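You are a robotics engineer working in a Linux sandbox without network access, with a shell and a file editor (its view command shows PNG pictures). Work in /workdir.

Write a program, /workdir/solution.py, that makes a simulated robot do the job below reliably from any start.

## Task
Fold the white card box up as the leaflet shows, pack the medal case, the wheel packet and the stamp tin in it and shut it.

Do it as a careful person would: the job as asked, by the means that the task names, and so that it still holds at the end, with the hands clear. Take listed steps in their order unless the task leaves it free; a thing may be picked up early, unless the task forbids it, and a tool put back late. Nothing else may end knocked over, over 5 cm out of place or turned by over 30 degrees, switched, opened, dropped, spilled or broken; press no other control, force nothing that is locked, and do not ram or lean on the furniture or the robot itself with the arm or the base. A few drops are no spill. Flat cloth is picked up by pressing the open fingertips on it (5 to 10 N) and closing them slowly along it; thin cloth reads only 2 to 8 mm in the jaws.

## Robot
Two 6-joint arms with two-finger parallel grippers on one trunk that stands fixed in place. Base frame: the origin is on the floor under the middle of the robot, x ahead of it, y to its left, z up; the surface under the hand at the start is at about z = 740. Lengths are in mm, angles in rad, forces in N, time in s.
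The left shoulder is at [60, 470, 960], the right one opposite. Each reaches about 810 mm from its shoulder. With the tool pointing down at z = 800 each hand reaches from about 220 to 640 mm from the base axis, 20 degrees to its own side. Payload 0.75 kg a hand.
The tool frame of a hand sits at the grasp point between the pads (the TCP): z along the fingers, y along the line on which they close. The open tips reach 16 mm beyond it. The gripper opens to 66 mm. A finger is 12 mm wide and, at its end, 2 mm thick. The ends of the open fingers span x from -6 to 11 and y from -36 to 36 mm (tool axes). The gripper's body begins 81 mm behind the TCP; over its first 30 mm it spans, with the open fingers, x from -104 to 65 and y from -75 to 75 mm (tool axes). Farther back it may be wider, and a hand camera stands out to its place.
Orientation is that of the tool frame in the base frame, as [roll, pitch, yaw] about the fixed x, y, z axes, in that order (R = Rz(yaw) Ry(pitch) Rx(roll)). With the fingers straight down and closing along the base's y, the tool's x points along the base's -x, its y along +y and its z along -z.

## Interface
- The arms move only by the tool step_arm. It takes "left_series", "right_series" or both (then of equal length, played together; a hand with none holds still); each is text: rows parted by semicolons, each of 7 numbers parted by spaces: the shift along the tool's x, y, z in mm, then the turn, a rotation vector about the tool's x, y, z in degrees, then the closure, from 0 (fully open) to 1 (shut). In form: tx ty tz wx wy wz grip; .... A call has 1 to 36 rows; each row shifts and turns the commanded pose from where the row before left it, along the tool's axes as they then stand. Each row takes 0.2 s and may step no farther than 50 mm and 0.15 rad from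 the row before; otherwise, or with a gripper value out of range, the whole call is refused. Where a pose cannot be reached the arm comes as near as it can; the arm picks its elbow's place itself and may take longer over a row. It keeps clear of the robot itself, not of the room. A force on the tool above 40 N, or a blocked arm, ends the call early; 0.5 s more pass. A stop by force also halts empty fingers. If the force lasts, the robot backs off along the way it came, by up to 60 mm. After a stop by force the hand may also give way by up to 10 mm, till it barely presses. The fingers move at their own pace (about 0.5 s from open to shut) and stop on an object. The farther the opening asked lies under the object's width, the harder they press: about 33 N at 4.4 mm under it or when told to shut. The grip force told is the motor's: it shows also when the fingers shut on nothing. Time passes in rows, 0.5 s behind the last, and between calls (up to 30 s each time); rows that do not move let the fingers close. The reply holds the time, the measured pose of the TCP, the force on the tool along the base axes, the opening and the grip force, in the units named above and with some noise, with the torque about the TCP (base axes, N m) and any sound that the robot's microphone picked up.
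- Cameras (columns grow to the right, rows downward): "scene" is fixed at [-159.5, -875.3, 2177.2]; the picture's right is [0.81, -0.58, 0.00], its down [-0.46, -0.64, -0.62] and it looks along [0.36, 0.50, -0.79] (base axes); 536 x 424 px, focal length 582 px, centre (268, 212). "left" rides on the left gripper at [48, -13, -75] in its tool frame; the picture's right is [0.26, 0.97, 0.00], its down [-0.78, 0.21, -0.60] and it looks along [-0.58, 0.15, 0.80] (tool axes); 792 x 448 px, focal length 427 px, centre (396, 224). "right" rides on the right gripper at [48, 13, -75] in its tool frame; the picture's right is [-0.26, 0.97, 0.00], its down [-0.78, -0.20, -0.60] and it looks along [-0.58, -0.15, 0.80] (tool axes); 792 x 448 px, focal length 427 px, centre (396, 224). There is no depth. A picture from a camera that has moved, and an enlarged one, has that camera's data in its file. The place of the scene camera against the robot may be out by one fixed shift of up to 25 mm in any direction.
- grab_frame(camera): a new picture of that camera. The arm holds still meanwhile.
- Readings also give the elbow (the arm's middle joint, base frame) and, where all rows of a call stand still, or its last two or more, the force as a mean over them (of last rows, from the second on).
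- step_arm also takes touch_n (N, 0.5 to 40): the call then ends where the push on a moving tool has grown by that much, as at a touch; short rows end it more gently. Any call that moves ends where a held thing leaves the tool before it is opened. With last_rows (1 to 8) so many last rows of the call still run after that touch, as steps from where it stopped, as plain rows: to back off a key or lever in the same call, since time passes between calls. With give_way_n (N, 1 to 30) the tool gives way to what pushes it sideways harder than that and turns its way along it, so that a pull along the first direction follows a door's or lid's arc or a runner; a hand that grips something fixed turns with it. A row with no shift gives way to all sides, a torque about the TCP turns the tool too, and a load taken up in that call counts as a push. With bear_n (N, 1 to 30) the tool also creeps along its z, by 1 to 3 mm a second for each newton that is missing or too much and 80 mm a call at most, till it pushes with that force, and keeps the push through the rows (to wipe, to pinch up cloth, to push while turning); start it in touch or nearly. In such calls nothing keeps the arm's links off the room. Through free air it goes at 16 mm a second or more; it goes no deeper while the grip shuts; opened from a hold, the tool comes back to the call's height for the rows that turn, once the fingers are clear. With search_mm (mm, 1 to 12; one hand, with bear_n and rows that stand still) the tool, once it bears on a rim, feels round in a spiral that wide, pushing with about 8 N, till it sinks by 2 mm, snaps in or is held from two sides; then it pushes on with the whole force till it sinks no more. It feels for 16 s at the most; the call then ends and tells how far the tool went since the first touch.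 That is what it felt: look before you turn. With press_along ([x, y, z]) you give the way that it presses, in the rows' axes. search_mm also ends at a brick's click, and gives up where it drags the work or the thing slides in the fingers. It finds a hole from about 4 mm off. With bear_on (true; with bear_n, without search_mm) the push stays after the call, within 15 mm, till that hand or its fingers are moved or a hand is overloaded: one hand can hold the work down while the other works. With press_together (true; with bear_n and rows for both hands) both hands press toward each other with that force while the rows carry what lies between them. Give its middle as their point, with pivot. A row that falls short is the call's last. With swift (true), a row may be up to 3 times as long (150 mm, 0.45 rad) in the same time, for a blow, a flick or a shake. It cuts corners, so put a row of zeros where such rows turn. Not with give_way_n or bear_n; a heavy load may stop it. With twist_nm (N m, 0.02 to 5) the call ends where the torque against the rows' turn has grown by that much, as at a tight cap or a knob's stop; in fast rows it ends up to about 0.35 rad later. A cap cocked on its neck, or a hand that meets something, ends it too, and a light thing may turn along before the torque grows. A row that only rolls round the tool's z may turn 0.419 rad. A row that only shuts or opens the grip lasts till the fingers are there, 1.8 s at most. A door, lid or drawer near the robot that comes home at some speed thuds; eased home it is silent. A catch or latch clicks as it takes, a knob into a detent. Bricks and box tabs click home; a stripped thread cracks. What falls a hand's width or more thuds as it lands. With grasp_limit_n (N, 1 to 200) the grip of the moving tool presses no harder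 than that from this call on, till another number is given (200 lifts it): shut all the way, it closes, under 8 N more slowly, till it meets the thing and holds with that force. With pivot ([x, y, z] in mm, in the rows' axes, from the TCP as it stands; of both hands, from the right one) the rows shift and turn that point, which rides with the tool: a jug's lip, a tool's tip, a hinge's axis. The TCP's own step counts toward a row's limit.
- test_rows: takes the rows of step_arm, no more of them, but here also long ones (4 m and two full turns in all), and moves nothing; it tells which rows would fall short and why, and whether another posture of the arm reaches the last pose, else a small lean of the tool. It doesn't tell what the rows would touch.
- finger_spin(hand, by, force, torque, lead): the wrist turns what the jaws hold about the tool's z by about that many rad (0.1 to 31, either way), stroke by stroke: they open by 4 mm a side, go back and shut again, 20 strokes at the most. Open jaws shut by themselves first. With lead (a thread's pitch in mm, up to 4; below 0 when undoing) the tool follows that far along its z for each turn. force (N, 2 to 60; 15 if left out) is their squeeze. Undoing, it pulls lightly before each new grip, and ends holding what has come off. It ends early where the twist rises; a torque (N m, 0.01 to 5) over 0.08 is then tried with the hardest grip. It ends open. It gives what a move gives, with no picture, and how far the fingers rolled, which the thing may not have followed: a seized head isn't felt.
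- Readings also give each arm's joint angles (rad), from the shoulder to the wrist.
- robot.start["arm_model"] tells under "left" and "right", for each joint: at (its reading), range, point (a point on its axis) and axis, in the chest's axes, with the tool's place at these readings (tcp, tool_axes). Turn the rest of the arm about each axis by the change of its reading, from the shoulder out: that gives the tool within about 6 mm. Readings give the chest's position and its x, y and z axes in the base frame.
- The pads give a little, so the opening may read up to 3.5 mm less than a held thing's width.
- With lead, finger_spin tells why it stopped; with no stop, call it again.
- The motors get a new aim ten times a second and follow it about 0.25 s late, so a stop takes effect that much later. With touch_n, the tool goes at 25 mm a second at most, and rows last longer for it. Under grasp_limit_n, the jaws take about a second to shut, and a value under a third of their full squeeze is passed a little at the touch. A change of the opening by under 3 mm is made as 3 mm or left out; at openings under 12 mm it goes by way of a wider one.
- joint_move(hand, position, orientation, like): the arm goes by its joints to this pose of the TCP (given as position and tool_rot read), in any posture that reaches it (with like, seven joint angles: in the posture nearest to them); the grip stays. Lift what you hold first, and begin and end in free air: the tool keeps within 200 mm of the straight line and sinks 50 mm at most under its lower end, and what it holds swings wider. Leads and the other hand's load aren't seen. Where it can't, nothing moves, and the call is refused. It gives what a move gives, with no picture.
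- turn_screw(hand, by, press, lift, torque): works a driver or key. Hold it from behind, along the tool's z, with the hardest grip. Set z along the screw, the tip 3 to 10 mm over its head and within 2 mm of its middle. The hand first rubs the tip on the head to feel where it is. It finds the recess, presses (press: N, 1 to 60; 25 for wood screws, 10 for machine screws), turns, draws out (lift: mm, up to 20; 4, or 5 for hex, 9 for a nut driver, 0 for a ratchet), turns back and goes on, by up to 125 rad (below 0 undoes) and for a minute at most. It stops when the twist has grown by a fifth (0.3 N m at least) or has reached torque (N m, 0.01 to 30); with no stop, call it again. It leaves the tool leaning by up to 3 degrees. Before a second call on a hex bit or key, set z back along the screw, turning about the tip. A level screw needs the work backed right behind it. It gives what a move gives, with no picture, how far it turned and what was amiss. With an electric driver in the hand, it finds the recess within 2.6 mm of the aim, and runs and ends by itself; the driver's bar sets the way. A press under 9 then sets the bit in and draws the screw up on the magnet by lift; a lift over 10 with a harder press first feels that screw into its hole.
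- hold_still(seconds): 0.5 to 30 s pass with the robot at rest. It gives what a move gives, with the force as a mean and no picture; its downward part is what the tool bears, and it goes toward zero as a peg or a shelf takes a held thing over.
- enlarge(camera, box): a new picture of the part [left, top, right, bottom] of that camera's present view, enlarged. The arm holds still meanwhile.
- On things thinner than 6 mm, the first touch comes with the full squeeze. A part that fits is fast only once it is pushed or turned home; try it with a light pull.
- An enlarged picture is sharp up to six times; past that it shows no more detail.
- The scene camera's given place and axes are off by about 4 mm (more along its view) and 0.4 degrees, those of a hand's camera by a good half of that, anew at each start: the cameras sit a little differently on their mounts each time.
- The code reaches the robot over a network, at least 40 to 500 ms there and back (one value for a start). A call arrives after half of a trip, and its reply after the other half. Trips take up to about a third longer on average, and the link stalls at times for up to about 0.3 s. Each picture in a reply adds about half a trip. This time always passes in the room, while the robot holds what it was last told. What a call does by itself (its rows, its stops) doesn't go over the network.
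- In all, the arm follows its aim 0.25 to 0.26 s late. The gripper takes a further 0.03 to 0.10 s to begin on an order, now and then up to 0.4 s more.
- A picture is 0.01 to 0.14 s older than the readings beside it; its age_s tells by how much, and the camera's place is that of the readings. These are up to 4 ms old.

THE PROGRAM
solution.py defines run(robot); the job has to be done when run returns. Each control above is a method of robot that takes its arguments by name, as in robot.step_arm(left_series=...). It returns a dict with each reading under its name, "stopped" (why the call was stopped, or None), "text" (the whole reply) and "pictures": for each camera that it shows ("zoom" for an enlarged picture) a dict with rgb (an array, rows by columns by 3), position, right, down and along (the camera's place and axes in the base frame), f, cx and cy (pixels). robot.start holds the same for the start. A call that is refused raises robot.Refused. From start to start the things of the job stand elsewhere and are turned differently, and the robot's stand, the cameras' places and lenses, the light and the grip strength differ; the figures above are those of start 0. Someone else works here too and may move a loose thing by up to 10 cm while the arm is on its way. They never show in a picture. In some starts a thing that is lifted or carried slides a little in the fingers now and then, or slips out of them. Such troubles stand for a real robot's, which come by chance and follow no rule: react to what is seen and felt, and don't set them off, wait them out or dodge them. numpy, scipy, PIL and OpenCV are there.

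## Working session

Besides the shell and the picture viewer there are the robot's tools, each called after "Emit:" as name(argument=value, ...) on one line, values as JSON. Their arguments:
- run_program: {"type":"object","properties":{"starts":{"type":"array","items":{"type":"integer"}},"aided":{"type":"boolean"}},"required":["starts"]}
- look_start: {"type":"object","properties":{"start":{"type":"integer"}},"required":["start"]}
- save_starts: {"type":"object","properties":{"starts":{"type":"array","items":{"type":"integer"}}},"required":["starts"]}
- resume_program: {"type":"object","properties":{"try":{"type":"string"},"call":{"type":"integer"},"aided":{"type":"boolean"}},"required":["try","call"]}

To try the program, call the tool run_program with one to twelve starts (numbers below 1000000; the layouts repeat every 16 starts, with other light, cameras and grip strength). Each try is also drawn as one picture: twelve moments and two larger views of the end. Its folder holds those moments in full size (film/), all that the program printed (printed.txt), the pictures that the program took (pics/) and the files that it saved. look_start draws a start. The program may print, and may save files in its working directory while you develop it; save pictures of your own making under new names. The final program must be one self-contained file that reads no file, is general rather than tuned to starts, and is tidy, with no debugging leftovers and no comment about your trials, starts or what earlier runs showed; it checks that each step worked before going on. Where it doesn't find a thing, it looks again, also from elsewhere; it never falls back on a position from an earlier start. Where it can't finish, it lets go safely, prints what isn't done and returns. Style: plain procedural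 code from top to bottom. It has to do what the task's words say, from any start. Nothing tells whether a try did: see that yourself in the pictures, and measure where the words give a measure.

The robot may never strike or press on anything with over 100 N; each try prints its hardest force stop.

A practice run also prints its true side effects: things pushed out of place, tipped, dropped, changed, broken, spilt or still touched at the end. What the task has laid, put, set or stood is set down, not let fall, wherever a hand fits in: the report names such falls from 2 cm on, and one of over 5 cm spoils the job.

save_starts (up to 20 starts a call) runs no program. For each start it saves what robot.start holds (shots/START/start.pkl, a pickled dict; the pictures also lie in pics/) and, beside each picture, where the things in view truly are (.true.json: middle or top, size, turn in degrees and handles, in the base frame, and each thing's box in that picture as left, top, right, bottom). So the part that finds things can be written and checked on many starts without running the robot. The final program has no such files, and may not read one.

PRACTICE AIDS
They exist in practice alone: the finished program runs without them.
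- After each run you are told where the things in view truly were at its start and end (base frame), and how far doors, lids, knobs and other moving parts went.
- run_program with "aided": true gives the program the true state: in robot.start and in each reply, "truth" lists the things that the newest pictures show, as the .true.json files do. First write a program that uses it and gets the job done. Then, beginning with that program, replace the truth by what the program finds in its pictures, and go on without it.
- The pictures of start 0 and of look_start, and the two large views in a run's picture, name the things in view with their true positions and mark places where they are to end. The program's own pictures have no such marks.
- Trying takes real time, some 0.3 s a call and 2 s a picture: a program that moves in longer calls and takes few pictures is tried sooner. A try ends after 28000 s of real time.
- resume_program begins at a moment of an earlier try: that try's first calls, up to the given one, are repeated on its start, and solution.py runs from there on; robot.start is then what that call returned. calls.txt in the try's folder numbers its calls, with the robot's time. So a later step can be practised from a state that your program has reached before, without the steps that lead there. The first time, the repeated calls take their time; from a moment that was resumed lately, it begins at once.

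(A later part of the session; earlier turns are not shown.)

View /workdir/pics/a.png

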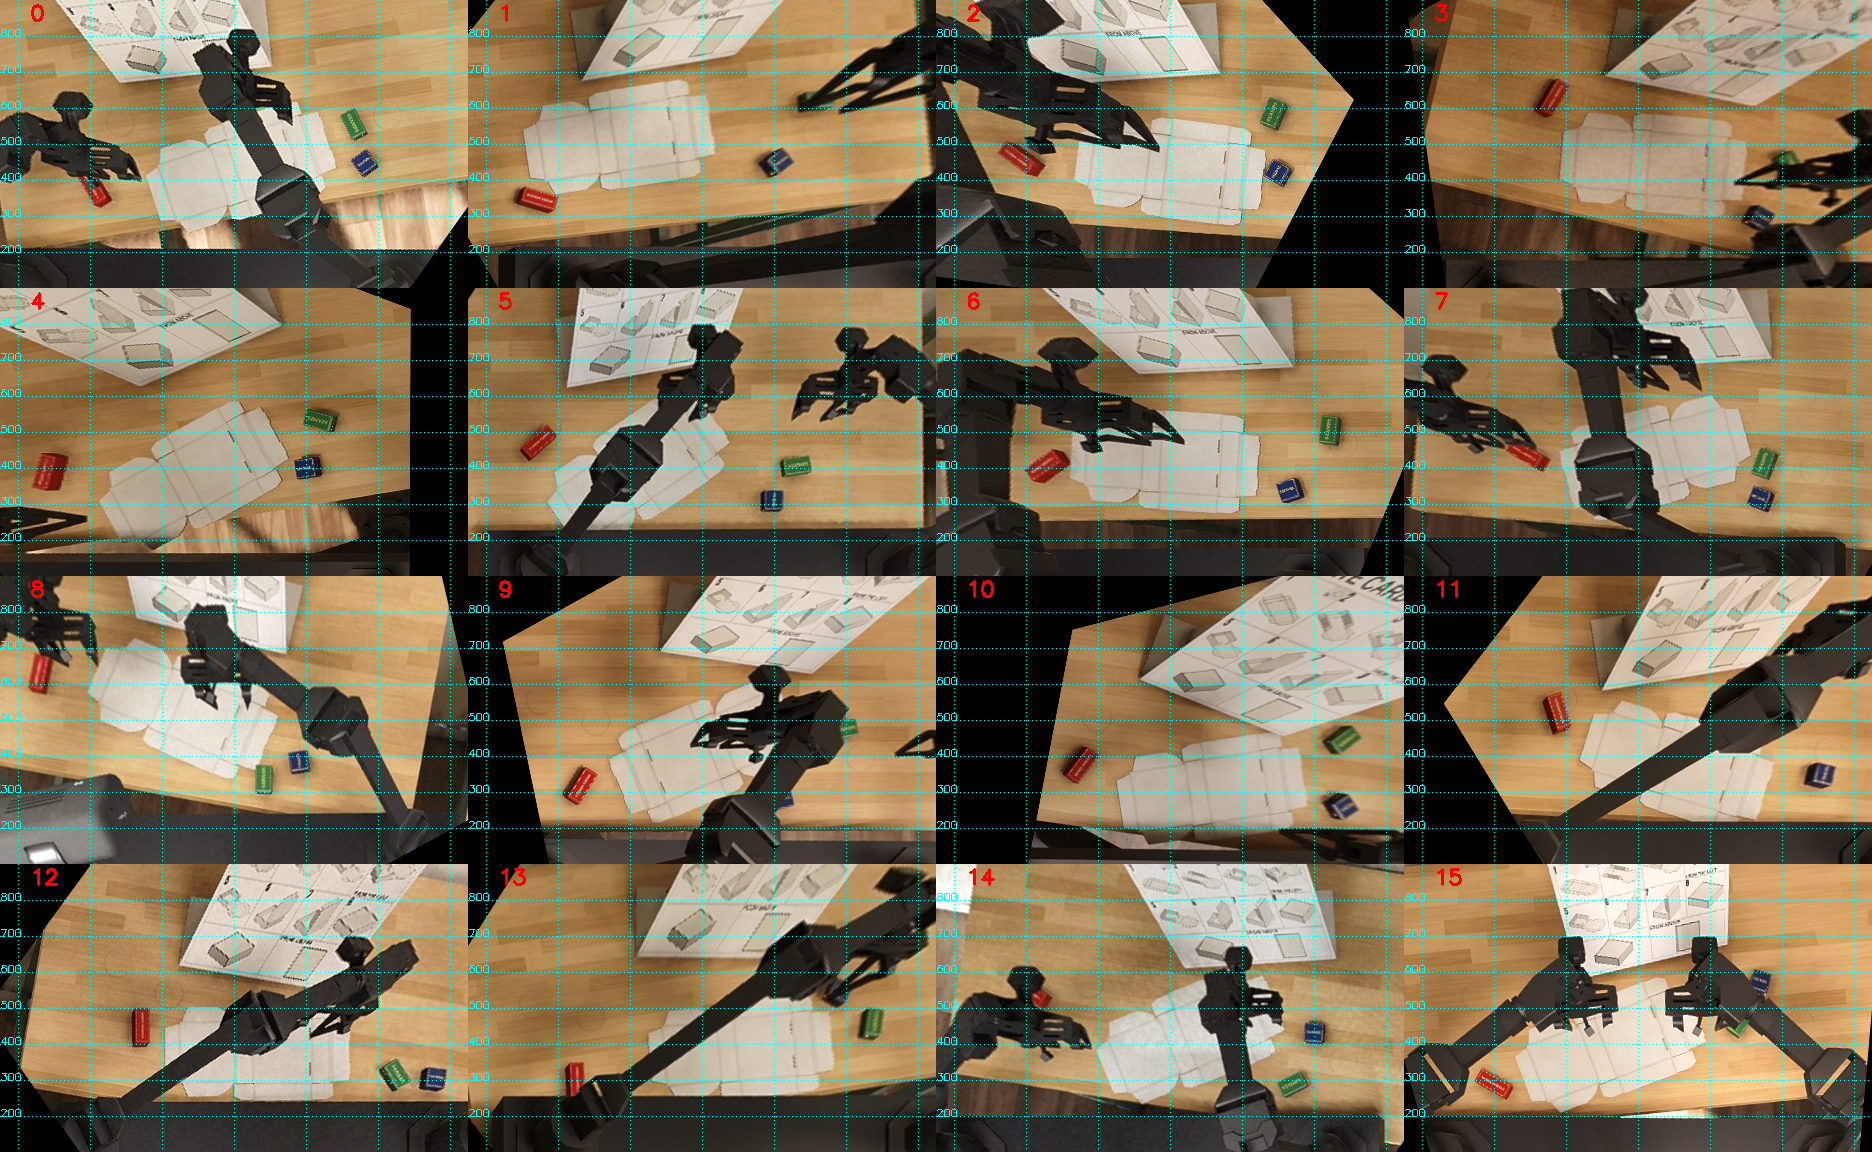

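```bash
cd /workdir/runs; for r in 049 050 048 064 065; do echo == $r; sed -n '/^def run/,$p' $r*/solution.py | cut -c1-260; done; cat 064*/printed.txt | cut -c1-200; df -h /workdir | tail -1; du -sh /workdir/runs
```

```text
== 049
def run(robot):
    load(robot); P,H='right','left'
    e=raise_front(); save('c')
    log=lambda:ff(*W)+' '+ff(*E)+' '+opn(P)
    e=follow(P,[low(-83,27,52,66,3)]+[tuck(psi,z0,0,3) for psi,z0 in((-25,26),(-10,26),(5,25),(20,24),(35,23),(48,22))],12,.5,extra=e,log=log)
    save('d'); p=tuck(48,22,0,3)
    move(P,(p[0],p[1],14,p[3]+e)); still(1); print(ff(*W),ff(*E),err(P),opn(P),boxF(P))
    move(P,low(-83,18,0,14,1,-4),step=3); print(ff(*W),ff(*E),err(P),opn(P))
    p=low(-83,18,0,14,1,-4); move(P,(p[0],p[1],0,p[3]))
    still(1); print(ff(*W),err(P),opn(P)); take_view(P); save('e')
== 050
def run(robot):
    load(robot); P,H='right','left'
    def mid(y,z,t,op,fz=0): return at(vec(0,y,z)-3.5*tool(t)[:,0],tool(t),op,fz*UP)
    def rep(tag): print(tag,ff(*W),ff(*E),np.round(tipb(P),1),opn(P),boxF(P),truth()[0] and truth()[0]['tilt'])
    rep('start')
    for k in range(2):
        move(P,mid(-75,20,0,28),step=3); rep('open')
        move(P,mid(-79,17,-14,30,-2),step=3); rep('back')
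        move(P,mid(-79,17,-14,0,-2)); still(.5); rep('shut')
        for t in(-8,-2,4,10):
            move(P,mid(-77+t/4,17,t,0,-2),step=2); rep(t)
    take_view(P); save('e')
== 048
def run(robot):
    load(robot); P,H='right','left'; front_hold(H,P); state['folds'].update(top=72)
    move(H,hold(),hold(100)); cheat()
    for s,n in((1,'side+'),(-1,'side-')):
        over(n,[96],[(126*s,y) for y in(-40,0,40)],[vec(-x*s,y,0) for x in(45,15) for y in(-30,0,55)],3,low=68)
    front_hold(H,P); go(H,hold(90)); move(H,hold(12)); trim(H); move(H,hold(),hold(3,16),step=3); save('a')
    e=raise_front(); save('c')
    log=lambda:ff(*W)+' '+ff(*E)+' '+opn(P)
    e=follow(P,[low(-83,27,52,66,3)]+[tuck(psi,z0,0,3) for psi,z0 in((-25,26),(-10,26),(5,25),(20,24),(35,23),(48,22))],12,extra=e,log=log)
    save('d'); p=tuck(48,22,0,3)
    move(P,(p[0],p[1],14,p[3]+e)); still(1); print(ff(*W),ff(*E),err(P),opn(P),boxF(P))
    move(P,low(-83,18,0,14,1,-4),step=3); print(ff(*W),ff(*E),err(P),opn(P))
    p=low(-83,18,0,14,1,-4); move(P,(p[0],p[1],0,p[3]))
    still(1); print(ff(*W),err(P),opn(P)); take_view(P); save('e')
== 064
def run(robot):
    load(robot); B,F='left','right'; cheat(); true_goods()
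    if not state['goods']: state['goods']={'medal case':vec(570,-329,-1.87),'wheel packet':vec(283,394,-2.08),'stamp tin':vec(459,-278,-.63)}
    for n in('stamp tin','medal case','wheel packet'): pack(n)
    cheat(); snap(130,(0,0,20)); save('a')
    b,l=state['folds']['back'],state['folds']['lid']
    o,sw=best(F,[(t,r) for t in(45,50,55,60) for r in(1,-1)],lambda o:[({},corner_pinch(*o,30,60))]+[({'back':90,'lid':a},corner_pinch(*o)) for a in(20,40,60)],list(W)+list(E))
    go(F,corner_pinch(*o,36,110)); move(F,corner_pinch(*o,36,50)); trim(F); move(F,corner_pinch(*o,36)); move(F,corner_pinch(*o)); print(opn(F)); state['cp']=o
    way=[(b,l,150,60,0),(20,30,143,62,0),(30,45,140,62,0),(40,55,140,60,0)]
    r,sw=best(B,(1,-1),lambda r:[({},lid_tip(*w,r,8)) for w in way]+[({},back_tip(bb,t,r)) for bb,t in((90,72),(90,25))],LID+['back ear+','back ear-']); state['r']=r
    go(B,lid_tip(b,l,210,60,0,r,-20)); move(B,lid_tip(b,l,175,60,0,r,14)); trim(B)
    move(B,lid_tip(*way[0],r,14),lid_tip(*way[1],r,8),*[lid_tip(*w,r) for w in way[2:]],step=5); peek('up',B,F)
    move(B,lid_tip(20,35,130,65,0,r,5),lid_tip(15,30,125,65,0,r,10),step=5); peek('rest',B,F); save('b')
    move(B,lid_tip(25,35,90,70,30,r),lid_tip(45,35,65,72,60,r),step=4); peek('mid',B,F)
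    move(B,back_tip(70,72,r,3),step=4); peek('b70',B,F)
    move(B,back_tip(90,70,r,5),step=4); peek('b90',B,F); save('c')
    for t in(58,48,38):
        move(B,back_tip(90,t,r,4,dn=2),step=3); peek('t%d'%t,B,F); snap(110,(0,0,40))
    save('d')
== 065
def run(robot):
    load(robot); B,F='left','right'; state['goods']={'stamp tin':vec(388,-324,-.655)}
    pack('stamp tin'); cheat(); save('a')
    b,l=state['folds']['back'],state['folds']['lid']
    o,sw=best(F,[(t,r) for t in(30,35,40,45) for r in(1,-1)],lambda o:[({},corner_pinch(*o,30,60))]+[({'back':90,'lid':a},corner_pinch(*o)) for a in(20,34)],list(W)+['front ear+','front ear-'])
    go(F,corner_pinch(*o,36,90)); move(F,corner_pinch(*o,36,40)); trim(F); move(F,corner_pinch(*o,36)); move(F,corner_pinch(*o)); print(opn(F)); state['cp']=o
    way=[(b,l,150,60,0),(20,30,143,62,0),(30,45,140,62,0),(40,55,140,60,0)]
    r,sw=best(B,(1,-1),lambda r:[({},lid_tip(*w,r,8)) for w in way]+[({},back_tip(bb,t,r)) for bb,t in((90,72),(90,25))],LID+['back ear+','back ear-']); state['r']=r
    go(B,lid_tip(b,l,210,60,0,r,-20)); move(B,lid_tip(b,l,175,60,0,r,14)); trim(B)
    move(B,lid_tip(*way[0],r,14),lid_tip(*way[1],r,8),*[lid_tip(*w,r) for w in way[2:]],step=5); peek('up',B,F)
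    move(B,lid_tip(20,35,130,65,0,r,5),lid_tip(15,30,125,65,0,r,10),step=5); peek('rest',B,F); save('b')
    move(B,lid_tip(25,35,90,70,30,r),lid_tip(45,35,65,72,60,r),step=4); peek('mid',B,F)
    move(B,back_tip(70,72,r,3),step=4); peek('b70',B,F)
    move(B,back_tip(90,70,r,5),step=4); peek('b90',B,F); snap(110,(0,0,40)); save('c')
    for t in(58,48):
        move(B,back_tip(90,t,r,4,dn=2),step=3); peek('t%d'%t,B,F); snap(110,(0,0,40))
    save('d')
  box [429. -75.] 5 back=14 back ear+=87 back ear-=85 flap=63 front=89 front ear+=90 front ear-=90 inner=90 lid=9 side+=90 side-=89 top=89 wing+=93 wing-=78
stamp tin right 0 (0, 0, 0)
0.0/17N
[-0.6 -0.1 -0.4] 0.0/17N
medal case right 1 (1, 10, 0)
53.6/12N
[-1.6 -0.9 -0.3] 53.6/12N
wheel packet left 21 (2, 20, 0)
39.2/10N
[-0.   1.1 -0.4] 39.2/11N
  box [429. -75.] 5 back=14 back ear+=87 back ear-=85 flap=63 front=89 front ear+=90 front ear-=90 inner=90 lid=9 side+=90 side-=89 top=89 wing+=93 wing-=78
saved a 1458.5
  plan right 9.7 (50, 1)
0.0/24N
  plan left 3.1 1
up 2/7/? 93/77 90/92 [0.1 2.4 2.3] [4.  2.1 2.7] [469. -48. 741.] 2.0 0
rest 2/7/63 93/77 ?/92 [0.9 0.  1.9] [4.  2.1 2.6] [469. -48. 741.] 2.0 0
saved b 1494.0
mid -0/2/89 93/77 ?/92 [4.4 2.7 3. ] [3.9 2.1 2.6] [ 489. -103.  741.] 6.0 0
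b70 -0/0/94 93/77 ?/92 [-1.3 -3.4  6.6] [3.9 2.1 2.6] [ 500. -156.  741.] 9.0 0
b90 -0/2/94 93/77 ?/92 [-7.1 -6.3  4.2] [3.9 2.1 2.6] [ 504. -169.  741.] 10.0 0
saved c 1506.5
t58 1/6/85 93/77 ?/92 [-6.2 -3.8  1.3] [3.9 2.1 2.6] [ 504. -170.  741.] 10.0 0
t48 3/9/82 93/77 ?/92 [-6.7 -4.5  2.5] [3.9 2.1 2.6] [ 504. -170.  741.] 11.0 0
t38 4/10/63 93/77 ?/92 [-6.9 -4.5  1.3] [3.9 2.1 2.6] [ 504. -170.  741.] 11.0 0
saved d 1514.1
/dev/vda        252G  1.8G   80G   3% /
314M	/workdir/runs
```

```bash
cd /workdir/runs; cat */printed.txt | grep -o "stop.*\|left hand out.*\|right hand out.*\|heard.*" | sed 's/[0-9.-]\+/N/g; s/\[(.*//' | sort | uniq -c | sort -rn | cut -c1-260 | head -20; python3 - <<'E'
import pickle
d=pickle.load(open('/workdir/shots/0/start.pkl','rb')); print(d.keys()); print(d['text'][:1500])
E
```

```text
      3 stopped in row N (left hand): the force on the tool passed its limit at N N (the readings are from after the stop); the commanded pose is now the measured one
      3 stop t=N stopped in row N (left hand): the arm was blocked (hand on something outside); the commanded pose is now the measured one 
      3 left hand out of reach, approached as far as the arm can: row N (row N: the arm would meet the other arm; short by N mm and N rad)
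      2 stop t=N stopped in row N (right hand): the held thing left the tool; the commanded pose is now the measured one 
      2 stop t=N stopped in row N (right hand): the force on the tool passed its limit at N N (the readings are from after the stop); the commanded pose is now the measured one 
      2 stop t=N stopped in row N (left hand): the force on the tool passed its limit at N N (the readings are from after the stop); the commanded pose is now the measured one 
      2 stop t=N stopped in row N (left hand): the arm was blocked (hand on the other arm); the commanded pose is now the measured one 
      2 left hand out of reach, approached as far as the arm can: row N (row N: the arm would meet the robot's body; short by N mm and N rad)
      1 stopped', 'text', 'taken', 'pictures'])
      1 stopped', 'text', 'every row is in reach', 'truth', 'pictures'])
      1 stopped', 'text', 'clock', 'left_position', 'left_tool_rot', 'left_ft_force', 'left_ft_torque', 'left_opening', 'left_finger_force', 'left_joint angles', 'left_elbow', 'right_position', 'right_tool_rot', 'right_ft_force', 'right_ft_torque', 'right_open
      1 stop N/N/N N/N N/N [ N N   N] [N N N] N N
      1 heard: click, click
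dict_keys(['stopped', 'text', 'clock', 'left_position', 'left_tool_rot', 'left_ft_force', 'left_ft_torque', 'left_opening', 'left_finger_force', 'left_joint angles', 'left_elbow', 'right_position', 'right_tool_rot', 'right_ft_force', 'right_ft_torque', 'right_opening', 'right_finger_force', 'right_joint angles', 'right_elbow', 'chest position', 'chest axes', 'pictures', 'arm_model'])
clock: 0.0
left_position: [282.3, 57.0, 1052.2]
left_tool_rot: [3.126, -0.012, 3.138]
left_ft_force: [-0.4, 0.1, 0.5]
left_ft_torque: [0.02, 0.03, -0.03]
left_opening: 66.1
left_finger_force: 0.1
left_joint angles: [1.075, 0.415, 0.0, 1.016, 0.003, 1.728, 1.072]
left_elbow: [144.0, 315.1, 1209.9]
right_position: [411.8, -269.3, 1036.3]
right_tool_rot: [-3.133, -0.014, -3.14]
right_ft_force: [0.0, 0.0, 0.4]
right_ft_torque: [0.05, -0.03, 0.0]
right_opening: 66.1
right_finger_force: 0.0
right_joint angles: [0.518, 0.166, 0.0, 1.438, 0.0, 1.555, 0.515]
right_elbow: [154.1, -416.1, 1246.2]
chest position: [-0.1, -0.2, 960.1]
chest axes: [[1.0, -0.0002, 0.0], [0.0002, 1.0, 0.0], [0.0, 0.0, 1.0]]
```

```bash
mkdir -p /workdir/src && cd /workdir/src && cp ../dev/a_base.py ../dev/b_model.py ../dev/c_vision.py . && cat > e_plan.py <<'E'


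# ---------------------------------------------------------------- choosing postures that reach and keep clear
# A pose is (TCP, tool axes, opening, push): the push is the force that the finger tips are to exert there.

NO_PUSH = np.zeros(3)
# The hand as balls (x, y, z, radius) in the tool frame; a finger's y counts from its pad.
PALM = np.array([[x, y, -83, 21] for x in (-21, 21) for y in (-59, -20, 20, 59)]
                + [[46, 0, -80, 24], [-62, 0, -113, 27], [-88, 0, -113, 27],
                   [0, 0, -125, 44], [0, 0, -165, 38], [0, 0, -200, 42]], float)
FINGER = np.array([[x, y, z, y] for xs, y, z in (((0, 7), 3, 11), ((-3, 7), 6, -2), ((-7, 8), 8.5, -14),
                                                   ((-9, 9), 11, -28), ((-8, 8), 14, -46)) for x in xs], float)
PLATFORM = (np.eye(3), np.zeros(3), vec(-400, -600, 783), vec(175, 600, 833))
PANEL_LOW = np.array([[*np.min(panel[3], 0), -CARD / 2] for panel in PANELS.values()])
PANEL_HIGH = np.array([[*np.max(panel[3], 0), CARD / 2] for panel in PANELS.values()])
EASY, HARD = 12.0, 40.0                     # costs up to which a plan is good, and is still tried


def lean(degrees, heading):
    """The way the fingers point when they lean from straight down toward the level direction heading."""
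    a = np.radians(degrees)
    return np.sin(a) * heading - np.cos(a) * UP


def level(degrees):
    return vec(np.cos(np.radians(degrees)), np.sin(np.radians(degrees)), 0)


def at(tip, T, opening=0.0, push=NO_PUSH):
    """Pose with the middle between the finger tips at tip and tool axes T, all in the box frame."""
    R, origin = box_frame(state['box'])
    return origin + R @ (tip - TIP * T[:, 2]), R @ T, opening, R @ push


def lowest_corner(T):
    """From the middle of a finger's end to its lowest corner."""
    return (3.5 - 5.5 * np.clip(T[2, 0] / 0.05, -1, 1)) * T[:, 0]


def pad_at(point, T, facing, opening, push=NO_PUSH):
    """Pose with the lowest corner of the pad that looks along facing at point."""
    return at(point + np.sign(facing @ T[:, 1]) * opening / 2 * T[:, 1] - lowest_corner(T), T, opening, push)


def backed(pose, distance, opening=None):
    """The pose drawn back along the fingers, pushing on nothing."""
    return pose[0] - distance * pose[1][:, 2], pose[1], pose[2] if opening is None else opening, NO_PUSH


def raised(pose, height):
    return pose[0] + height * UP, pose[1], pose[2], NO_PUSH


def balls(hand, q, opening):
    """The arm from the elbow on as balls (x, y, z, radius) in the base frame; the fingers come last."""
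    p, R = forward(hand, q)
    finger = FINGER + [0, opening / 2, 0, 0]
    local = np.vstack([PALM, finger, finger * [1, -1, 1, 1]])
    elbow = shoulder(hand) + rot_z(-SIDE[hand] * q[0]) @ rot_y(q[1]) @ vec(60, 0, 300)
    arm = elbow + np.outer([0, 0.2, 0.4, 0.6, 0.8], p - WRIST * R[:, 2] - elbow)
    return np.column_stack([np.vstack([arm, p + local[:, :3] @ R.T]), np.append(np.full(5, 42.0), local[:, 3])])


def card_shape(folds, touched=()):
    """The panels' axes and origins in the box frame, and which of them the fingers are to keep off."""
    Q, t = (np.array(each) for each in zip(*panel_frames({**state['folds'], **folds}).values()))
    standing = (Q[:, 2, 2] < 0.99) | (t[:, 2] > 12 + CARD)
    return Q, t, standing & np.array([name not in touched for name in NAMES])


def room_blocks():
    """The robot's platform, the leaflet and the goods: axes, origins, and two opposite corners of each."""
    goods = [(rot_z(place[3]), place[:3], -GOODS[name] * [0.5, 0.5, 0], GOODS[name] * [0.5, 0.5, 1])
             for name, place in state['goods'].items()]
    return [np.array(each) for each in zip(PLATFORM, *state['leaflet'], *goods)]


def gaps(points, Q, t, low, high):
    """Distance of each point from each block."""
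    local = ((points[None] - t[:, None]) @ Q).swapaxes(0, 1)
    return np.sqrt((np.maximum(np.maximum(low - local, local - high), 0) ** 2).sum(-1))


def tightness(body, shapes, other=None, berth=-2.0):
    """How many mm are lacking for the balls of an arm to be clear of everything; the fingers need only berth."""
    points, radii, solid = body[:, :3], body[:, 3:], len(body) - 2 * len(FINGER)
    room, height = room_blocks(), points[:, 2:] - radii - TABLE
    margins = np.where(room[3][:, 2] > 50, 14, 4)
    margins[0] = 24
    lack = [np.max(margins + radii - gaps(points, *room)), 12 - height[:solid].min(), berth - height.min()]
    R, origin = box_frame(state['box'])
    for Q, t, shunned in shapes:
        gap = gaps((points - origin) @ R, Q, t, PANEL_LOW, PANEL_HIGH) - radii
        lack += [max(8, berth) - gap[:solid].min(), berth - gap[solid:, shunned].min(initial=99)]
    if other is not None:
        lack.append(22 - np.min(cdist(points, other[:, :3]) - radii - other[:, 3]))
    return max(0.0, *lack)


def strain(q):
    """A cost for joints near their ends, an arm at full stretch and a wrist that is nearly straight."""
    margin = np.minimum(q - LIMITS[:, 0], LIMITS[:, 1] - q).min()
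    return 60 * max(0, 0.25 - margin) + 30 * max(0, 0.85 - q[2]) + 60 * max(0, 0.4 - q[4]) \
        + 4 * max(0, abs(q[3]) - 1.3) + 0.3 * abs(q[5])


def judge(hand, steps, other=None, bound=np.inf):
    """Cost of a series of (pose, shapes of the card) for a hand, and the balls that it sweeps."""
    joints = [None]
    for pose, _ in steps:
        q = inverse(hand, *pose[:2], like=joints[-1])
        if q is None or strain(q) >= bound or (len(joints) > 1 and np.abs(q - joints[-1]).max() > 2.0):
            return np.inf, None
        joints.append(q)
    cost, swept = 0.0, []
    for q, (pose, shapes) in zip(joints[1:], steps):
        swept.append(balls(hand, q, pose[2]))
        cost = max(cost, strain(q) + 2 * tightness(swept[-1], shapes, other))
        if cost >= bound:
            return np.inf, None
    return cost, np.vstack(swept)


def choose(hand, options, steps_of, other=None, bound=HARD):
    """The best of the options (price, option): its cost, the option and the balls that it sweeps."""
    best = (np.inf, None, None)
    for price, option in sorted(options, key=lambda each: each[0]):
        if price >= bound:
            break
        cost, swept = judge(hand, steps_of(option), other, bound - price)
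        if cost < np.inf:
            best, bound = (price + cost, option, swept), price + cost
    return best


def other_hand(hand):
    return HANDS[1 - HANDS.index(hand)]
E
cat > f_motion.py <<'E'


# ---------------------------------------------------------------- moving

# How far each joint comes to rest from its command, after moving up and after moving down.
LAG_RISING = np.radians([-0.08, 0.40, 0.03, -0.30, -0.17, -0.10])
LAG_FALLING = np.radians([0.08, 0.70, 0.75, 0.13, 0.18, 0.15])
LAG_PER_LOAD = np.radians([0, 0.21, 0, 0, 0, 0])      # more after moving down, for each N m at the shoulder
STIFFNESS = vec(72, 265, 240, 70, 70, 20) * 1000      # of the joints, in N mm a radian


def joints_now(hand):
    q = read_joints(hand)
    return q + joint_error(q, state['errors'][hand])


def pose_now(hand):
    return (*forward(hand, joints_now(hand)), state['opening'][hand], NO_PUSH)


def pose_aimed(hand):
    return (*forward(hand, state['aim'][hand]), state['opening'][hand], NO_PUSH)


def body_now(hand):
    return balls(hand, state['aim'][hand], state['opening'][hand])


def jaws(hand):
    return state['reply'][hand + '_opening']


def tips(pose):
    return pose[0] + TIP * pose[1][:, 2]


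def tip_rates(hand, q):
    """How the finger tips move with each joint."""
    places = np.array([tips(forward(hand, q + d)) for d in np.vstack([np.zeros(6), 1e-4 * np.eye(6)])])
    return (places[1:] - places[0]) / 1e-4


def wait(seconds):
    state['reply'] = state['robot'].hold_still(seconds=seconds)


def take_over(hand):
    """Carry on from where the hand is, its command being its reading."""
    state['command'][hand] = read_pose(hand)
    state['aim'][hand] = joints_now(hand)
    state['lag'][hand] = np.zeros(6)
    state['trim'][hand] = np.zeros(6)
    state['push'][hand] = NO_PUSH


def anchor():
    """Make the hands' commands known, by ordering them to where they are in free air."""
    for hand in HANDS:
        take_over(hand)
        reply = state['reply']
        state['reply'] = state['robot'].joint_move(hand=hand, position=list(reply[hand + '_position']),
                                                   orientation=list(reply[hand + '_tool_rot']),
                                                   like=list(reply[hand + '_joint angles']))
    state['adrift'] = False


def rows_for(hand, path):
    """The rows for a path, allowing for the joints' errors, lag and give, and the hand's state after them."""
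    (p, R), aim, lag, rows = state['command'][hand], state['aim'][hand], state['lag'][hand], []
    for q, opening, push in path:
        if np.any(q != aim):
            lag = np.clip(lag - 4 * (q - aim), LAG_RISING, LAG_FALLING + LAG_PER_LOAD * weight_loads(q)[0])
        off = joint_error(q, state['errors'][hand]) + lag + state['trim'][hand]
        p1, R1 = forward(hand, q - off + tip_rates(hand, q) @ push / STIFFNESS)
        rows.append([*R.T @ (p1 - p), *np.degrees(rot_vector(R.T @ R1)), np.clip(1 - opening / 66, 0, 1)])
        p, R, aim = p1, R1, q
    text = '; '.join(' '.join('%.3f' % value for value in row) for row in rows)
    return text, dict(command=(p, R), aim=aim, lag=lag, opening=path[-1][1], push=path[-1][2])


def play(paths, loose=False, **options):
    """Run paths of (true joint angles, opening, push), one entry a row.

    With loose it does not matter if what was between the fingers comes free."""
    while any(paths.values()):
        count = min(36, max(len(path) for path in paths.values()))
        series = {hand: rows_for(hand, (path + path[-1:] * count)[:count]) for hand, path in paths.items() if path}
        reply = state['robot'].step_arm(**{hand + '_series': text for hand, (text, _) in series.items()}, **options)
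        state['reply'], stopped = reply, reply['stopped']
        for hand, (_, after) in series.items():
            for key, value in after.items():
                state[key][hand] = value
        if stopped and loose and 'left the tool' in stopped:
            count = int((re.findall(r'row (\d+)', stopped) or [count])[0])
            state['command'] = {hand: read_pose(hand) for hand in HANDS}
            paths = {hand: paths.get(hand, [])[count:] or [row_now(hand)] for hand in HANDS}
            continue
        if stopped:
            for hand in HANDS:
                take_over(hand)
        shortfalls = [float(mm) for mm in re.findall(r'short by ([\d.]+) mm', reply['text'])]
        state['adrift'] |= bool(stopped or shortfalls)
        if stopped or max(shortfalls, default=0) > 4:
            raise Trouble(stopped or 'an arm fell short of its aim')
        paths = {hand: path[count:] for hand, path in paths.items()}


def row_now(hand):
    return state['aim'][hand], state['opening'][hand], state['push'][hand]


def straight_path(hand, row, pose, step):
    """Rows from a row to a pose along a straight line, step mm each."""
    (q, opening0, push0), (p1, R1, opening1, push1) = row, pose
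    p0, R0 = forward(hand, q)
    turn, path = rot_vector(R0.T @ R1), []
    count = int(np.ceil(max(np.linalg.norm(p1 - p0) / step, np.linalg.norm(turn) / min(0.1, step / 70),
                            np.linalg.norm(push1 - push0) / 4, 0.5)))
    for s in np.arange(1, count + 1) / count:
        before, q = q, inverse(hand, p0 + s * (p1 - p0), R0 @ rot(s * turn), like=q)
        if q is None or np.abs(q - before).max() > 0.6:
            raise Trouble('the %s hand cannot reach %s' % (hand, np.round(p1)))
        path.append((q, opening0 + s * (opening1 - opening0), push0 + s * (push1 - push0)))
    return path


def move_both(poses, step=8.0, **options):
    """Move hands in step with each other, each along straight lines through its own list of poses."""
    paths = {hand: [row_now(hand)] for hand in poses}
    for k in range(max(len(each) for each in poses.values())):
        legs = {hand: straight_path(hand, paths[hand][-1], each[min(k, len(each) - 1)], step)
                for hand, each in poses.items()}
        count = max(len(leg) for leg in legs.values())
        for hand, leg in legs.items():
            paths[hand] += [leg[((i + 1) * len(leg) - 1) // count] for i in range(count)]
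    play({hand: path[1:] for hand, path in paths.items()}, **options)


def move(hand, *poses, step=8.0, **options):
    move_both({hand: poses}, step, **options)


def follow(hand, poses, limit, extra=NO_PUSH):
    """Move through poses, pushing by up to limit harder where the tips lag; gives that extra push."""
    for p, R, opening, push in poses:
        move(hand, (p, R, opening, push + extra), step=3, loose=True)
        rates = tip_rates(hand, state['aim'][hand])
        lag = tips(pose_aimed(hand)) - tips(pose_now(hand))
        extra = extra + 0.5 * np.linalg.solve(rates.T @ (rates / STIFFNESS[:, None]), lag)
        extra = extra * limit / max(limit, np.linalg.norm(extra))
    return extra


def trim(*hands):
    """Allow from now on for how far these hands, which touch nothing, have come to rest from their aim."""
    for hand in hands:
        state['trim'][hand] = np.clip(state['trim'][hand] + joints_now(hand) - state['aim'][hand], -0.02, 0.02)


def swing(hand, corners):
    """Joint angles, one set a row, that lead through these postures with all joints moving together."""
    joints = []
    for a, b in zip(corners, corners[1:]):
        poses = [forward(hand, q) for q in np.linspace(a, b, 9)]
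        pace = max(max(np.linalg.norm(v[0] - u[0]) / 30, np.linalg.norm(v[1] - u[1]) / 0.145)
                   for u, v in zip(poses, poses[1:]))
        joints += list(np.linspace(a, b, int(np.ceil(8 * pace)) + 1)[1:])
    return joints or corners[-1:]


def travel(hand, pose):
    """Take the hand to a pose by a way that is clear of everything."""
    start, goal = state['aim'][hand], inverse(hand, *pose[:2])
    if goal is None:
        raise Trouble('the %s hand cannot reach %s' % (hand, np.round(pose[0])))
    shapes, other, rng = [card_shape({})], body_now(other_hand(hand)), np.random.default_rng(0)
    upward, best = vec(0, -1, 0.6, 0, 0.3, 0), (np.inf, None)
    for size in np.linspace(0, 1, 40):
        detour = size * rng.normal(0, [0.3, 0, 0.3, 0, 0.3, 0])
        corners = [np.clip(q + np.sqrt(size) * rng.uniform(0, 0.8) * upward + detour, *LIMITS.T) for q in (start, goal)]
        joints = swing(hand, [start, *corners, goal])
        lack = sum(tightness(balls(hand, q, pose[2]), shapes, other, 14) + 99 * max(0, 0.25 - q[4]) for q in joints)
        if lack + 0.1 * len(joints) < best[0]:
            best = lack + 0.1 * len(joints), joints
        if lack < 2:
            break
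    play({hand: [(q, pose[2], NO_PUSH) for q in best[1]]}, loose=True)


def park(*hands):
    for hand in hands:
        travel(hand, (vec(330, 450 * SIDE[hand], 1010), axes(-UP, Y), 66.0, NO_PUSH))


def let_go():
    """Ease off, open the fingers and draw the hands back, whatever they were doing."""
    for hand in sorted(HANDS, key=lambda hand: hand == state['holder']):
        pose = backed(pose_now(hand), 0, min(66.0, jaws(hand) + 22))
        if tips(pose)[2] < TABLE + 220:
            for each in (pose, raised(backed(pose, 30), 5), raised(backed(pose, 60), 25)):
                try:
                    move(hand, each, step=5, loose=True, grasp_limit_n=200)
                except (Trouble, state['robot'].Refused):
                    pass
    state['holder'] = None
    state['folds']['tilt'] = 0.0


def begin(robot):
    state.update(robot=robot, reply=robot.start, command={}, aim={}, lag={}, trim={}, push={}, holder=None,
                 opening={hand: 66.0 for hand in HANDS}, box=vec(410, 0, 0), goods={}, leaflet=[],
                 folds={name: 0.0 for name in NAMES[1:] + ['tilt']},
                 errors={'scene': np.zeros(6), 'left': np.zeros(15), 'right': np.zeros(15)})
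    anchor()
E
python3 - <<'E'
s=open('/workdir/src/a_base.py').read()
s=s.replace("import cv2\n","import re\n\nimport cv2\n").replace("from scipy.spatial.transform","from scipy.spatial.distance import cdist\nfrom scipy.spatial.transform")
s=s.replace("UP = np.array([0.0, 0.0, 1.0])\n","X, Y, UP = np.eye(3)\nGOODS = {'wheel packet': np.array([95.0, 40, 20]), 'stamp tin': np.array([75.0, 46, 18]),\n         'medal case': np.array([54.0, 54, 20])}\n")
open('/workdir/src/a_base.py','w').write(s)
E
ls /workdir/runs/059_start0/pics | head -50
```

```text
000_left.json
000_left.png
000_right.json
000_right.png
000_scene.json
000_scene.png
005_scene.json
005_scene.png
006_zoom.json
006_zoom.png
010_left.json
010_left.png
014_left.json
014_left.png
019_left.json
019_left.png
024_left.json
024_left.png
028_left.json
028_left.png
032_left.json
032_left.png
036_left.json
036_left.png
041_right.json
041_right.png
045_right.json
045_right.png
049_right.json
049_right.png
054_right.json
054_right.png
058_right.json
058_right.png
062_right.json
062_right.png
066_right.json
066_right.png
```

```bash
cd /workdir/dev; python3 sheet.py 059_start9 t 3 520 0:6
```

```text
6 (1560, 588)
```

View /workdir/pics/s.png

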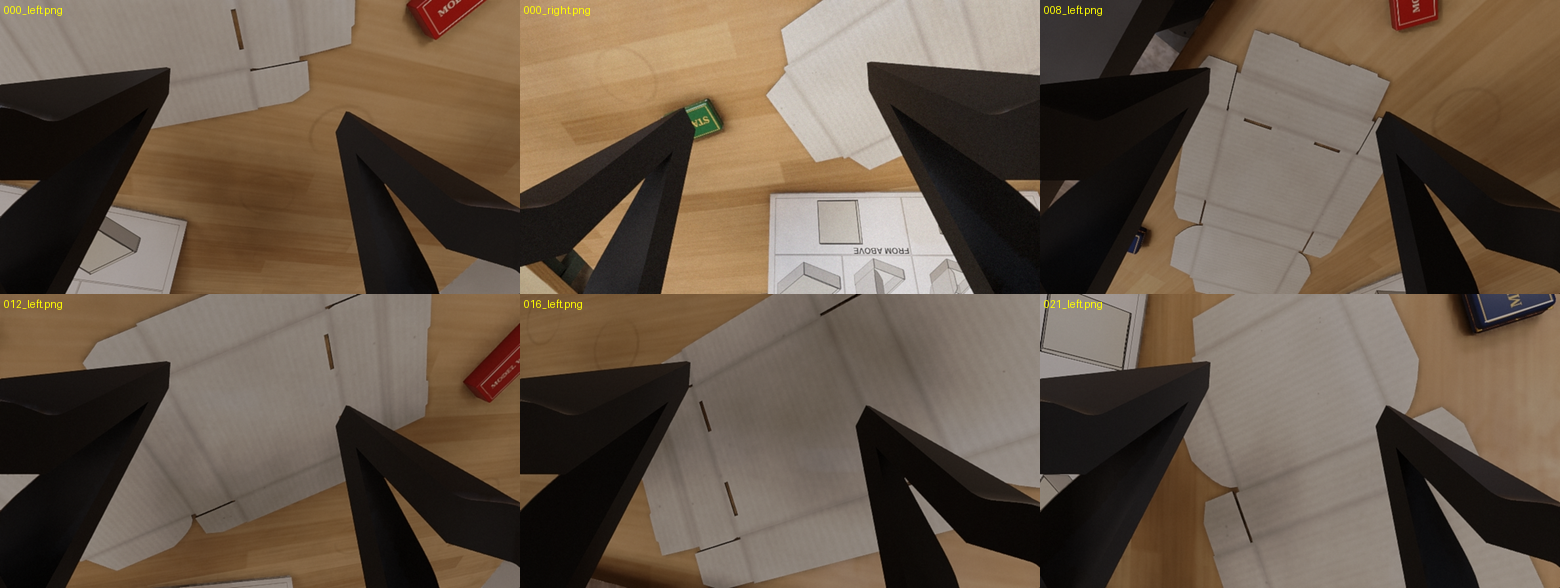

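```bash
cd /workdir/dev; cat > t.py <<'E'
from L import *
import json
rows={}
for s in range(16):
    d=pickle.load(open(f'/workdir/shots/{s}/start.pkl','rb'))
    for c,p in d['pictures'].items():
        R=np.column_stack([p['right'],p['down'],p['along']]); cam=(np.array(p['position']),R,p['f'],p['cx'],p['cy'])
        hsv=cv2.cvtColor(cv2.GaussianBlur(p['rgb'].astype('f4'),(0,0),.8)/255,cv2.COLOR_RGB2HSV)
        for t in json.load(open(f'/workdir/shots/{s}/pics/000_{c}.true.json'))['things']:
            if t['name'] in GOODS:
                g=np.array(GOODS[t['name']]); P=np.array([[x,y,.5] for x in np.linspace(-.4,.4,9) for y in np.linspace(-.4,.4,9)])*g@rot_z(np.radians(t['yaw'])).T+t['centre']
                uv=project(cam,P).round().astype(int)
                if uv.min()<0 or (uv>=hsv.shape[1::-1]).any(): continue
                rows.setdefault(t['name'],[]).append(np.median(hsv[uv[:,1],uv[:,0]],0))
        if c!='scene':
            dark=hsv[hsv[...,2]<.2]; rows.setdefault('dark',[]).append([np.median(dark[:,0]),np.percentile(dark[:,1]*dark[:,2],99),np.median(dark[:,2])])
        w=hsv[(hsv[...,0]>15)&(hsv[...,0]<50)&(hsv[...,1]>.3)&(hsv[...,2]>.3)]
        if len(w): rows.setdefault('wood',[]).append(np.median(w,0))
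for k,v in rows.items(): print(k,len(v)); print(np.percentile(v,[0,10,25,50,75,90,100],axis=0).T)
E
python3 t.py
```

```text
medal case 24
[[ 25.53  34.21 224.39 227.87 233.07 238.08 277.31]
 [  0.2    0.26   0.29   0.34   0.45   0.54   0.63]
 [  0.2    0.24   0.29   0.35   0.38   0.41   0.58]]
wheel packet 29
[[ 4.38  5.2   5.46  6.65 22.86 30.42 34.06]
 [ 0.18  0.39  0.55  0.78  0.81  0.84  0.88]
 [ 0.12  0.16  0.49  0.61  0.64  0.72  0.76]]
stamp tin 26
[[ 25.76  32.13  50.75  80.08  97.07 106.98 124.04]
 [  0.25   0.33   0.44   0.46   0.49   0.51   0.55]
 [  0.11   0.14   0.35   0.42   0.47   0.55   0.61]]
wood 48
[[29.26 30.82 31.83 32.67 33.76 34.81 35.87]
 [ 0.4   0.45  0.47  0.49  0.53  0.54  0.56]
 [ 0.49  0.62  0.66  0.69  0.75  0.79  0.84]]
dark 32
[[22.34 24.48 26.48 28.37 30.86 33.25 35.61]
 [ 0.06  0.06  0.07  0.08  0.08  0.09  0.1 ]
 [ 0.08  0.11  0.12  0.13  0.14  0.15  0.16]]
```

```bash
cd /workdir/src && cat > d_room.py <<'E'


# ---------------------------------------------------------------- seeing the goods, the leaflet and the bare table

COLOURS = {'wheel packet': (0, 14, 0.55), 'stamp tin': (118, 50, 0.28), 'medal case': (232, 36, 0.22)}


def coloured(view, hue, tolerance, saturation):
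    """Pixels within tolerance (degrees) of a hue that have at least this saturation."""
    h, s, v = cv2.split(cv2.cvtColor(view['rgb'] / 255, cv2.COLOR_RGB2HSV))
    return ((np.abs((h - hue + 180) % 360 - 180) < tolerance) & (s > saturation) & (s * v > 0.03)).astype('u1')


def good_corners(name, place):
    """The corners of a good; its place is the middle of its underside and its yaw."""
    corners = np.array([[x, y, z] for z in (0, 1) for x in (-0.5, 0.5) for y in (-0.5, 0.5)])
    return place[:3] + corners * GOODS[name] @ rot_z(place[3]).T


def fill(mask, uv):
    cv2.fillPoly(mask, [np.round(np.clip(uv, -9e3, 9e3) * 16).astype('i4')], 1, shift=4)
    return mask


def climb(score, x, ways, sizes):
    """Step from x along the ways, by ever smaller steps, for as long as the score grows."""
    best = score(x)
    for size in sizes:
        before = -np.inf
        while best > before:
            before = best
            for step in np.vstack([ways, -ways]) * size:
                value = score(x + step)
                if value > best:
                    best, x = value, x + step
    return x


def find_good(view, name, floor=TABLE):
    """The place of a good that lies at the height floor, and how well (0 to 1) the picture bears that out."""
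    camera, size, grid = view_camera(view), GOODS[name], table_grid(4.0)
    grid[..., 2] = floor + size[2] / 2
    found = cv2.morphologyEx(coloured(view, *COLOURS[name]), cv2.MORPH_OPEN, np.ones((2, 2)))
    plan = cv2.morphologyEx(sample(found, project(camera, grid)), cv2.MORPH_CLOSE, np.ones((5, 5)))
    count, labels, stats, _ = cv2.connectedComponentsWithStats(plan)
    misfit = np.abs(np.log(stats[1:, 4] * 16 / (1.4 * size[0] * size[1])))
    if count < 2 or misfit.min() > 1.5:
        return None, 0.0
    middle = grid[labels == 1 + misfit.argmin()].mean(0)
    around = project(camera, middle + (size[0] / 2 + 25) * np.array([level(a) for a in range(0, 360, 30)]))
    pixels = cv2.findNonZero(found * fill(np.zeros_like(found), around))
    blob = fill(np.zeros_like(found), cv2.convexHull(pixels)[:, 0])
    votes = np.where(blob, 1, -view['clear']).astype('f4')

    def outline(place):
        uv = project(camera, good_corners(name, place)).astype('f4')
        return fill(np.zeros_like(found), cv2.convexHull(uv)[:, 0])

    def score(place):
        return votes[outline(place).view(bool)].sum()

    place = max((vec(*middle[:2], floor, yaw) for yaw in np.radians(np.arange(0, 180, 10))), key=score)
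    place = climb(score, place, np.diag([1, 1, 0, 0.02])[[0, 1, 3]], (8, 4, 2, 1, 0.5))
    return place, (outline(place) & blob).sum() / (outline(place) | blob).sum()


def table_map(views, images):
    """The mean of images, one for each view, over the table; 0 where no view shows it."""
    grid, total, weight = table_grid(4.0), 0.0, 1e-6
    for view, image in zip(views, images):
        uv = project(view_camera(view), grid)
        total, weight = total + sample(image * view['clear'], uv), weight + sample(view['clear'], uv)
    return total / weight


def blank_cover(points, box, margin):
    """Which points lie over the flat blank at the place box, or within margin of it."""
    R, origin = box_frame(box)
    return gaps((points - origin) @ R * [1, 1, 0], np.eye(3), np.zeros((1, 3)), PANEL_LOW, PANEL_HIGH).min(1) <= margin


def find_leaflet(views):
    """The leaflet as a block that leans back from its foot, the line where the table turns white behind the blank."""
    grid = table_grid(4.0)
    white = table_map(views, [whiteness(view) for view in views])
    white[blank_cover(grid.reshape(-1, 3), state['box'], 6).reshape(white.shape) | (grid[..., 0] < 380)] = 0
    offsets = np.stack(np.meshgrid(*[np.arange(-60, 61) * 4.0] * 2, [0], indexing='ij'), -1)[:, :, 0]
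    best = (0.25, [])
    for yaw in np.radians(np.arange(-44, 45, 2)):
        depth, side, _ = np.moveaxis(offsets @ rot_z(yaw), -1, 0)
        template = 2.0 * ((depth > 0) & (depth < 24) & (abs(side) < 200)) - ((abs(depth) < 24) & (abs(side) < 225))
        score = cv2.filter2D(white, -1, template / np.abs(template).sum(), borderType=cv2.BORDER_CONSTANT)
        if score.max() > best[0]:
            foot = grid[np.unravel_index(score.argmax(), score.shape)]
            best = score.max(), [(rot_z(yaw) @ rot_y(0.5), foot, vec(0, -208, 0), vec(160, 208, 340))]
    return best[1]


def find_table(views):
    """Points on the table that are well away from its edges and from strange things."""
    grid = table_grid(4.0)
    points = grid.reshape(-1, 3)
    table = table_map(views, [coloured(view, 32, 12, 0.33) for view in views]).ravel() > 0.6
    table |= blank_cover(points, state['box'], 10)
    for place in state['goods'].values():
        table |= np.linalg.norm(points - place[:3], axis=1) < 75
    table = cv2.morphologyEx(table.reshape(grid.shape[:2]).astype('u1'), cv2.MORPH_CLOSE, np.ones((5, 5)))
    inside = cv2.distanceTransform(table, cv2.DIST_L2, 3) * 4 > 80
    return grid[::5, ::5][inside[::5, ::5]] - CARD * UP
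E
cat > g_look.py <<'E'


# ---------------------------------------------------------------- looking


def camera_pose(hand, target, distance, heading, tilt, roll=0.0):
    """Pose that aims the hand's camera at target; the fingers lean by tilt toward heading (rad)."""
    R = rot_z(heading) @ rot_y(-tilt) @ rot_z(roll) @ axes(-UP, Y)
    s = SIDE[hand]
    return target - R @ (distance * vec(-0.58, 0.15 * s, 0.80) + vec(48, -13 * s, -75)), R, 66.0, NO_PUSH


def aim_camera(hand, target, distance, heading):
    """Bring the hand's camera to look down at target, as nearly toward heading as it can."""
    options = [(6 * abs(turn) + 10 * abs(tilt + 0.05) + 0.04 * farther, (distance + farther, heading + turn, tilt))
               for turn in np.arange(-1.5, 1.6, 0.25) for tilt in (-0.35, -0.2, -0.05, 0.1, 0.25)
               for farther in (0, 50, 100)]
    shapes = [card_shape({})]
    option = choose(hand, options, lambda each: [(raised(camera_pose(hand, target, *each), height), shapes)
                                                 for height in (0, -35)], body_now(other_hand(hand)))[1]
    if option is None:
        park(hand)
    else:
        travel(hand, camera_pose(hand, target, *option))


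def view_of(hand, target, distance):
    """A picture of target by a hand's camera, from the side of that hand's shoulder."""
    way = target - shoulder(hand)
    aim_camera(hand, target, distance, np.arctan2(way[1], way[0]))
    wait(0.5)
    return take_view(hand)


def zoomed_scene(scene, centre, radius):
    """An enlarged scene picture of the space round centre."""
    uv = project(view_camera(scene), centre + radius * np.array([level(a) for a in range(0, 360, 30)]))
    low, high = np.maximum(uv.min(0), 0), np.minimum(uv.max(0), scene['rgb'].shape[1::-1])
    return take_view('scene', [int(v) for v in (*low, *high)])


def calibration_pose(hand, taken, rng):
    """A pose that shows the blank from a posture as unlike those already taken as may be."""
    R, origin = box_frame(state['box'])
    options = []
    for tries in range(6000):
        target = origin + R @ vec(rng.uniform(-40, 40), rng.uniform(-60, 200), 0)
        pose = camera_pose(hand, target, rng.uniform(260, 400 + tries / 30), rng.uniform(-np.pi, np.pi),
                           rng.uniform(0, 0.8), rng.uniform(-np.pi, np.pi))
        (x, y, z), q = pose[0], inverse(hand, *pose[:2])
        if q is not None and q[4] > 0.35 and abs(q[3]) < 1.2 and abs(q[5]) < 2.3 and z > 880 and 270 < x < 470 \
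                and SIDE[hand] * y > -150 and (pose[1] @ vec(-0.58, 0, 0.8))[2] < -0.72 + tries / 40000:
            unlike = min((np.linalg.norm((q - other) * [2, 2, 2, 1.5, 1.5, 0.7]) for other in taken), default=z)
            options.append((unlike, pose))
            if len(options) == 25:
                break
    if not options:
        raise Trouble('the %s hand cannot see the blank' % hand)
    return max(options, key=lambda each: each[0])[1]


def find_blank():
    """Find the flat blank in the scene picture, with the arms in other places if they hide it."""
    best = (0.0,)
    for x, y in ((330, 450), (250, 680), (300, 220)):
        for hand in HANDS:
            travel(hand, (vec(x, y * SIDE[hand], 1010), axes(-UP, Y), 66.0, NO_PUSH))
        scene = take_view('scene')
        box, score = search_blank(scene)
        best = max(best, (score, box, scene), key=lambda each: each[0])
        if score > 0.55:
            break
    if best[0] < 0.25:
        raise Trouble('the blank is not to be seen')
    state['box'] = best[1]
    R, origin = box_frame(state['box'])
    return best[2], zoomed_scene(best[2], origin + R @ vec(0, 68, 0), 280)


def calibrate():
    """Find the errors of the cameras and of the joint readings from views of the flat blank; gives these views."""
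    views, rng = list(find_blank()), np.random.default_rng(0)
    ties = [tie for tie in [match_flat(views[1], state['box'], 0.008)] if tie]
    for hand in HANDS:
        park(other_hand(hand))
        taken, matched = [], 0
        while matched < 7 and len(taken) < 12:
            travel(hand, calibration_pose(hand, taken, rng))
            taken.append(state['aim'][hand])
            wait(0.5)
            views.append(take_view(hand))
            tie = match_flat(views[-1], state['box'], 0.16 if matched < 2 else 0.06)
            if tie and adjust(ties + [tie]):
                ties.append(tie)
                matched += 1
                state['aim'] = {each: joints_now(each) for each in HANDS}
        if matched < 4:
            raise Trouble('the %s camera does not make out the blank' % hand)
    return views


def seek_good(name, views=()):
    """Find a good in these views, or else by looking where it last lay and then all over the table."""
    last = state['goods'].pop(name, None)
    targets = ([] if last is None else [last[:3]]) + [vec(x, y, TABLE) for x in (470, 340, 600)
                                                      for y in (-400, 400, -150, 150)]
    best = max((find_good(view, name) for view in views), key=lambda each: each[1], default=(None, 0.0))
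    if best[0] is not None:
        targets.insert(0, best[0][:3])
    while targets and best[1] < 0.8:
        target = targets.pop(0)
        hand = 'left' if target[1] > 0 else 'right'
        park(other_hand(hand))
        place, quality = find_good(view_of(hand, target, 360), name)
        if quality > best[1] + 0.02:
            best = place, quality
            targets.insert(0, place[:3])
    if best[1] < 0.45:
        raise Trouble('the %s is not to be seen' % name)
    state['goods'][name] = best[0]


def survey():
    """Calibrate, and find the blank, the leaflet, the goods and the free table."""
    views = calibrate()
    for hand in HANDS[::-1]:
        views += [view_of(hand, vec(x, y * SIDE[hand], TABLE), 450) for x, y in ((600, 110), (500, 450))]
    state['leaflet'] = find_leaflet(views)
    for name in GOODS:
        seek_good(name, views[-4:] + views[:1])
    state['table'] = find_table(views)
    state['way'] = np.sign(np.cos(state['box'][2]))
    state['lid hand'], state['front hand'] = HANDS[::int(state['way'])]


def look(hands=None):
    """Measure anew where the box is and how it is folded."""
    R, origin = box_frame(state['box'])
    hands = hands or (state['lid hand'], state['front hand'])
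    for hand in hands:
        end = 1 if hand == state['lid hand'] else -1
        aim_camera(hand, origin + R @ vec(0, 40 + 70 * end, 30), 380, state['box'][2] - end * np.pi / 2)
    if state['adrift'] and not state['holder']:
        anchor()
    wait(0.5)
    state['views'] = [take_view(hand) for hand in hands]
    fit_box(state['views'])
E
python3 - <<'E'
s=open('/workdir/src/c_vision.py').read()
s=s.replace('''joints; gives each tie's misfit in pixels."""''','''joints; False if the ties disagree."""''')
s=s.replace('''    result = [np.sqrt(np.mean(m ** 2)) for m in misfits(fit.x)]
    state['box'], state['errors'] = unpack(fit.x)
    return result
''','''    agree = max(np.sqrt(np.mean(m ** 2)) for m in misfits(fit.x)) < 2.0 and np.abs(fit.x).max() < 6
    if agree:
        state['box'], state['errors'] = unpack(fit.x)
    return agree
''')
open('/workdir/src/c_vision.py','w').write(s)
E
grep -h "^left [0-9]\|^right [0-9]\|^blank" ../runs/009*/printed.txt | tail -3; cat ../runs/009*/printed.txt | tail -6
```

```text
right 222 [0.23 0.37 0.29 0.3  0.28 0.29 0.28 0.33 0.27 0.38 0.29 0.29 0.28 0.33]
left 1 [ 0.77  0.43  1.83  0.68  0.4  -1.01] [-0.28  0.77 -0.57]
right 1 [0.63 0.75 1.24 0.68 1.07 1.54] [-0.28  0.77  0.57]
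[cal] t=126 l tip [ 67.2 442.4 257.3] err [0. 0. 0.] F [ 7. -3.  1.] op 66| r tip [-244.2 -399.5  257.7] err [-2.6  1.2  3.7] F [ 8. -1.  0.] op 66| box [417, 15, 741] 21 tilt 0 
left 1 [ 0.77  0.43  1.83  0.68  0.4  -1.01] [-0.28  0.77 -0.57]
left -1 [0.77 0.43 1.83 0.68 0.4  2.13] [ 0.28 -0.77  0.57]
right 1 [0.63 0.75 1.24 0.68 1.07 1.54] [-0.28  0.77  0.57]
right -1 [ 0.63  0.75  1.24  0.68  1.07 -1.61] [ 0.28 -0.77 -0.57]
saved cal 126.4
```

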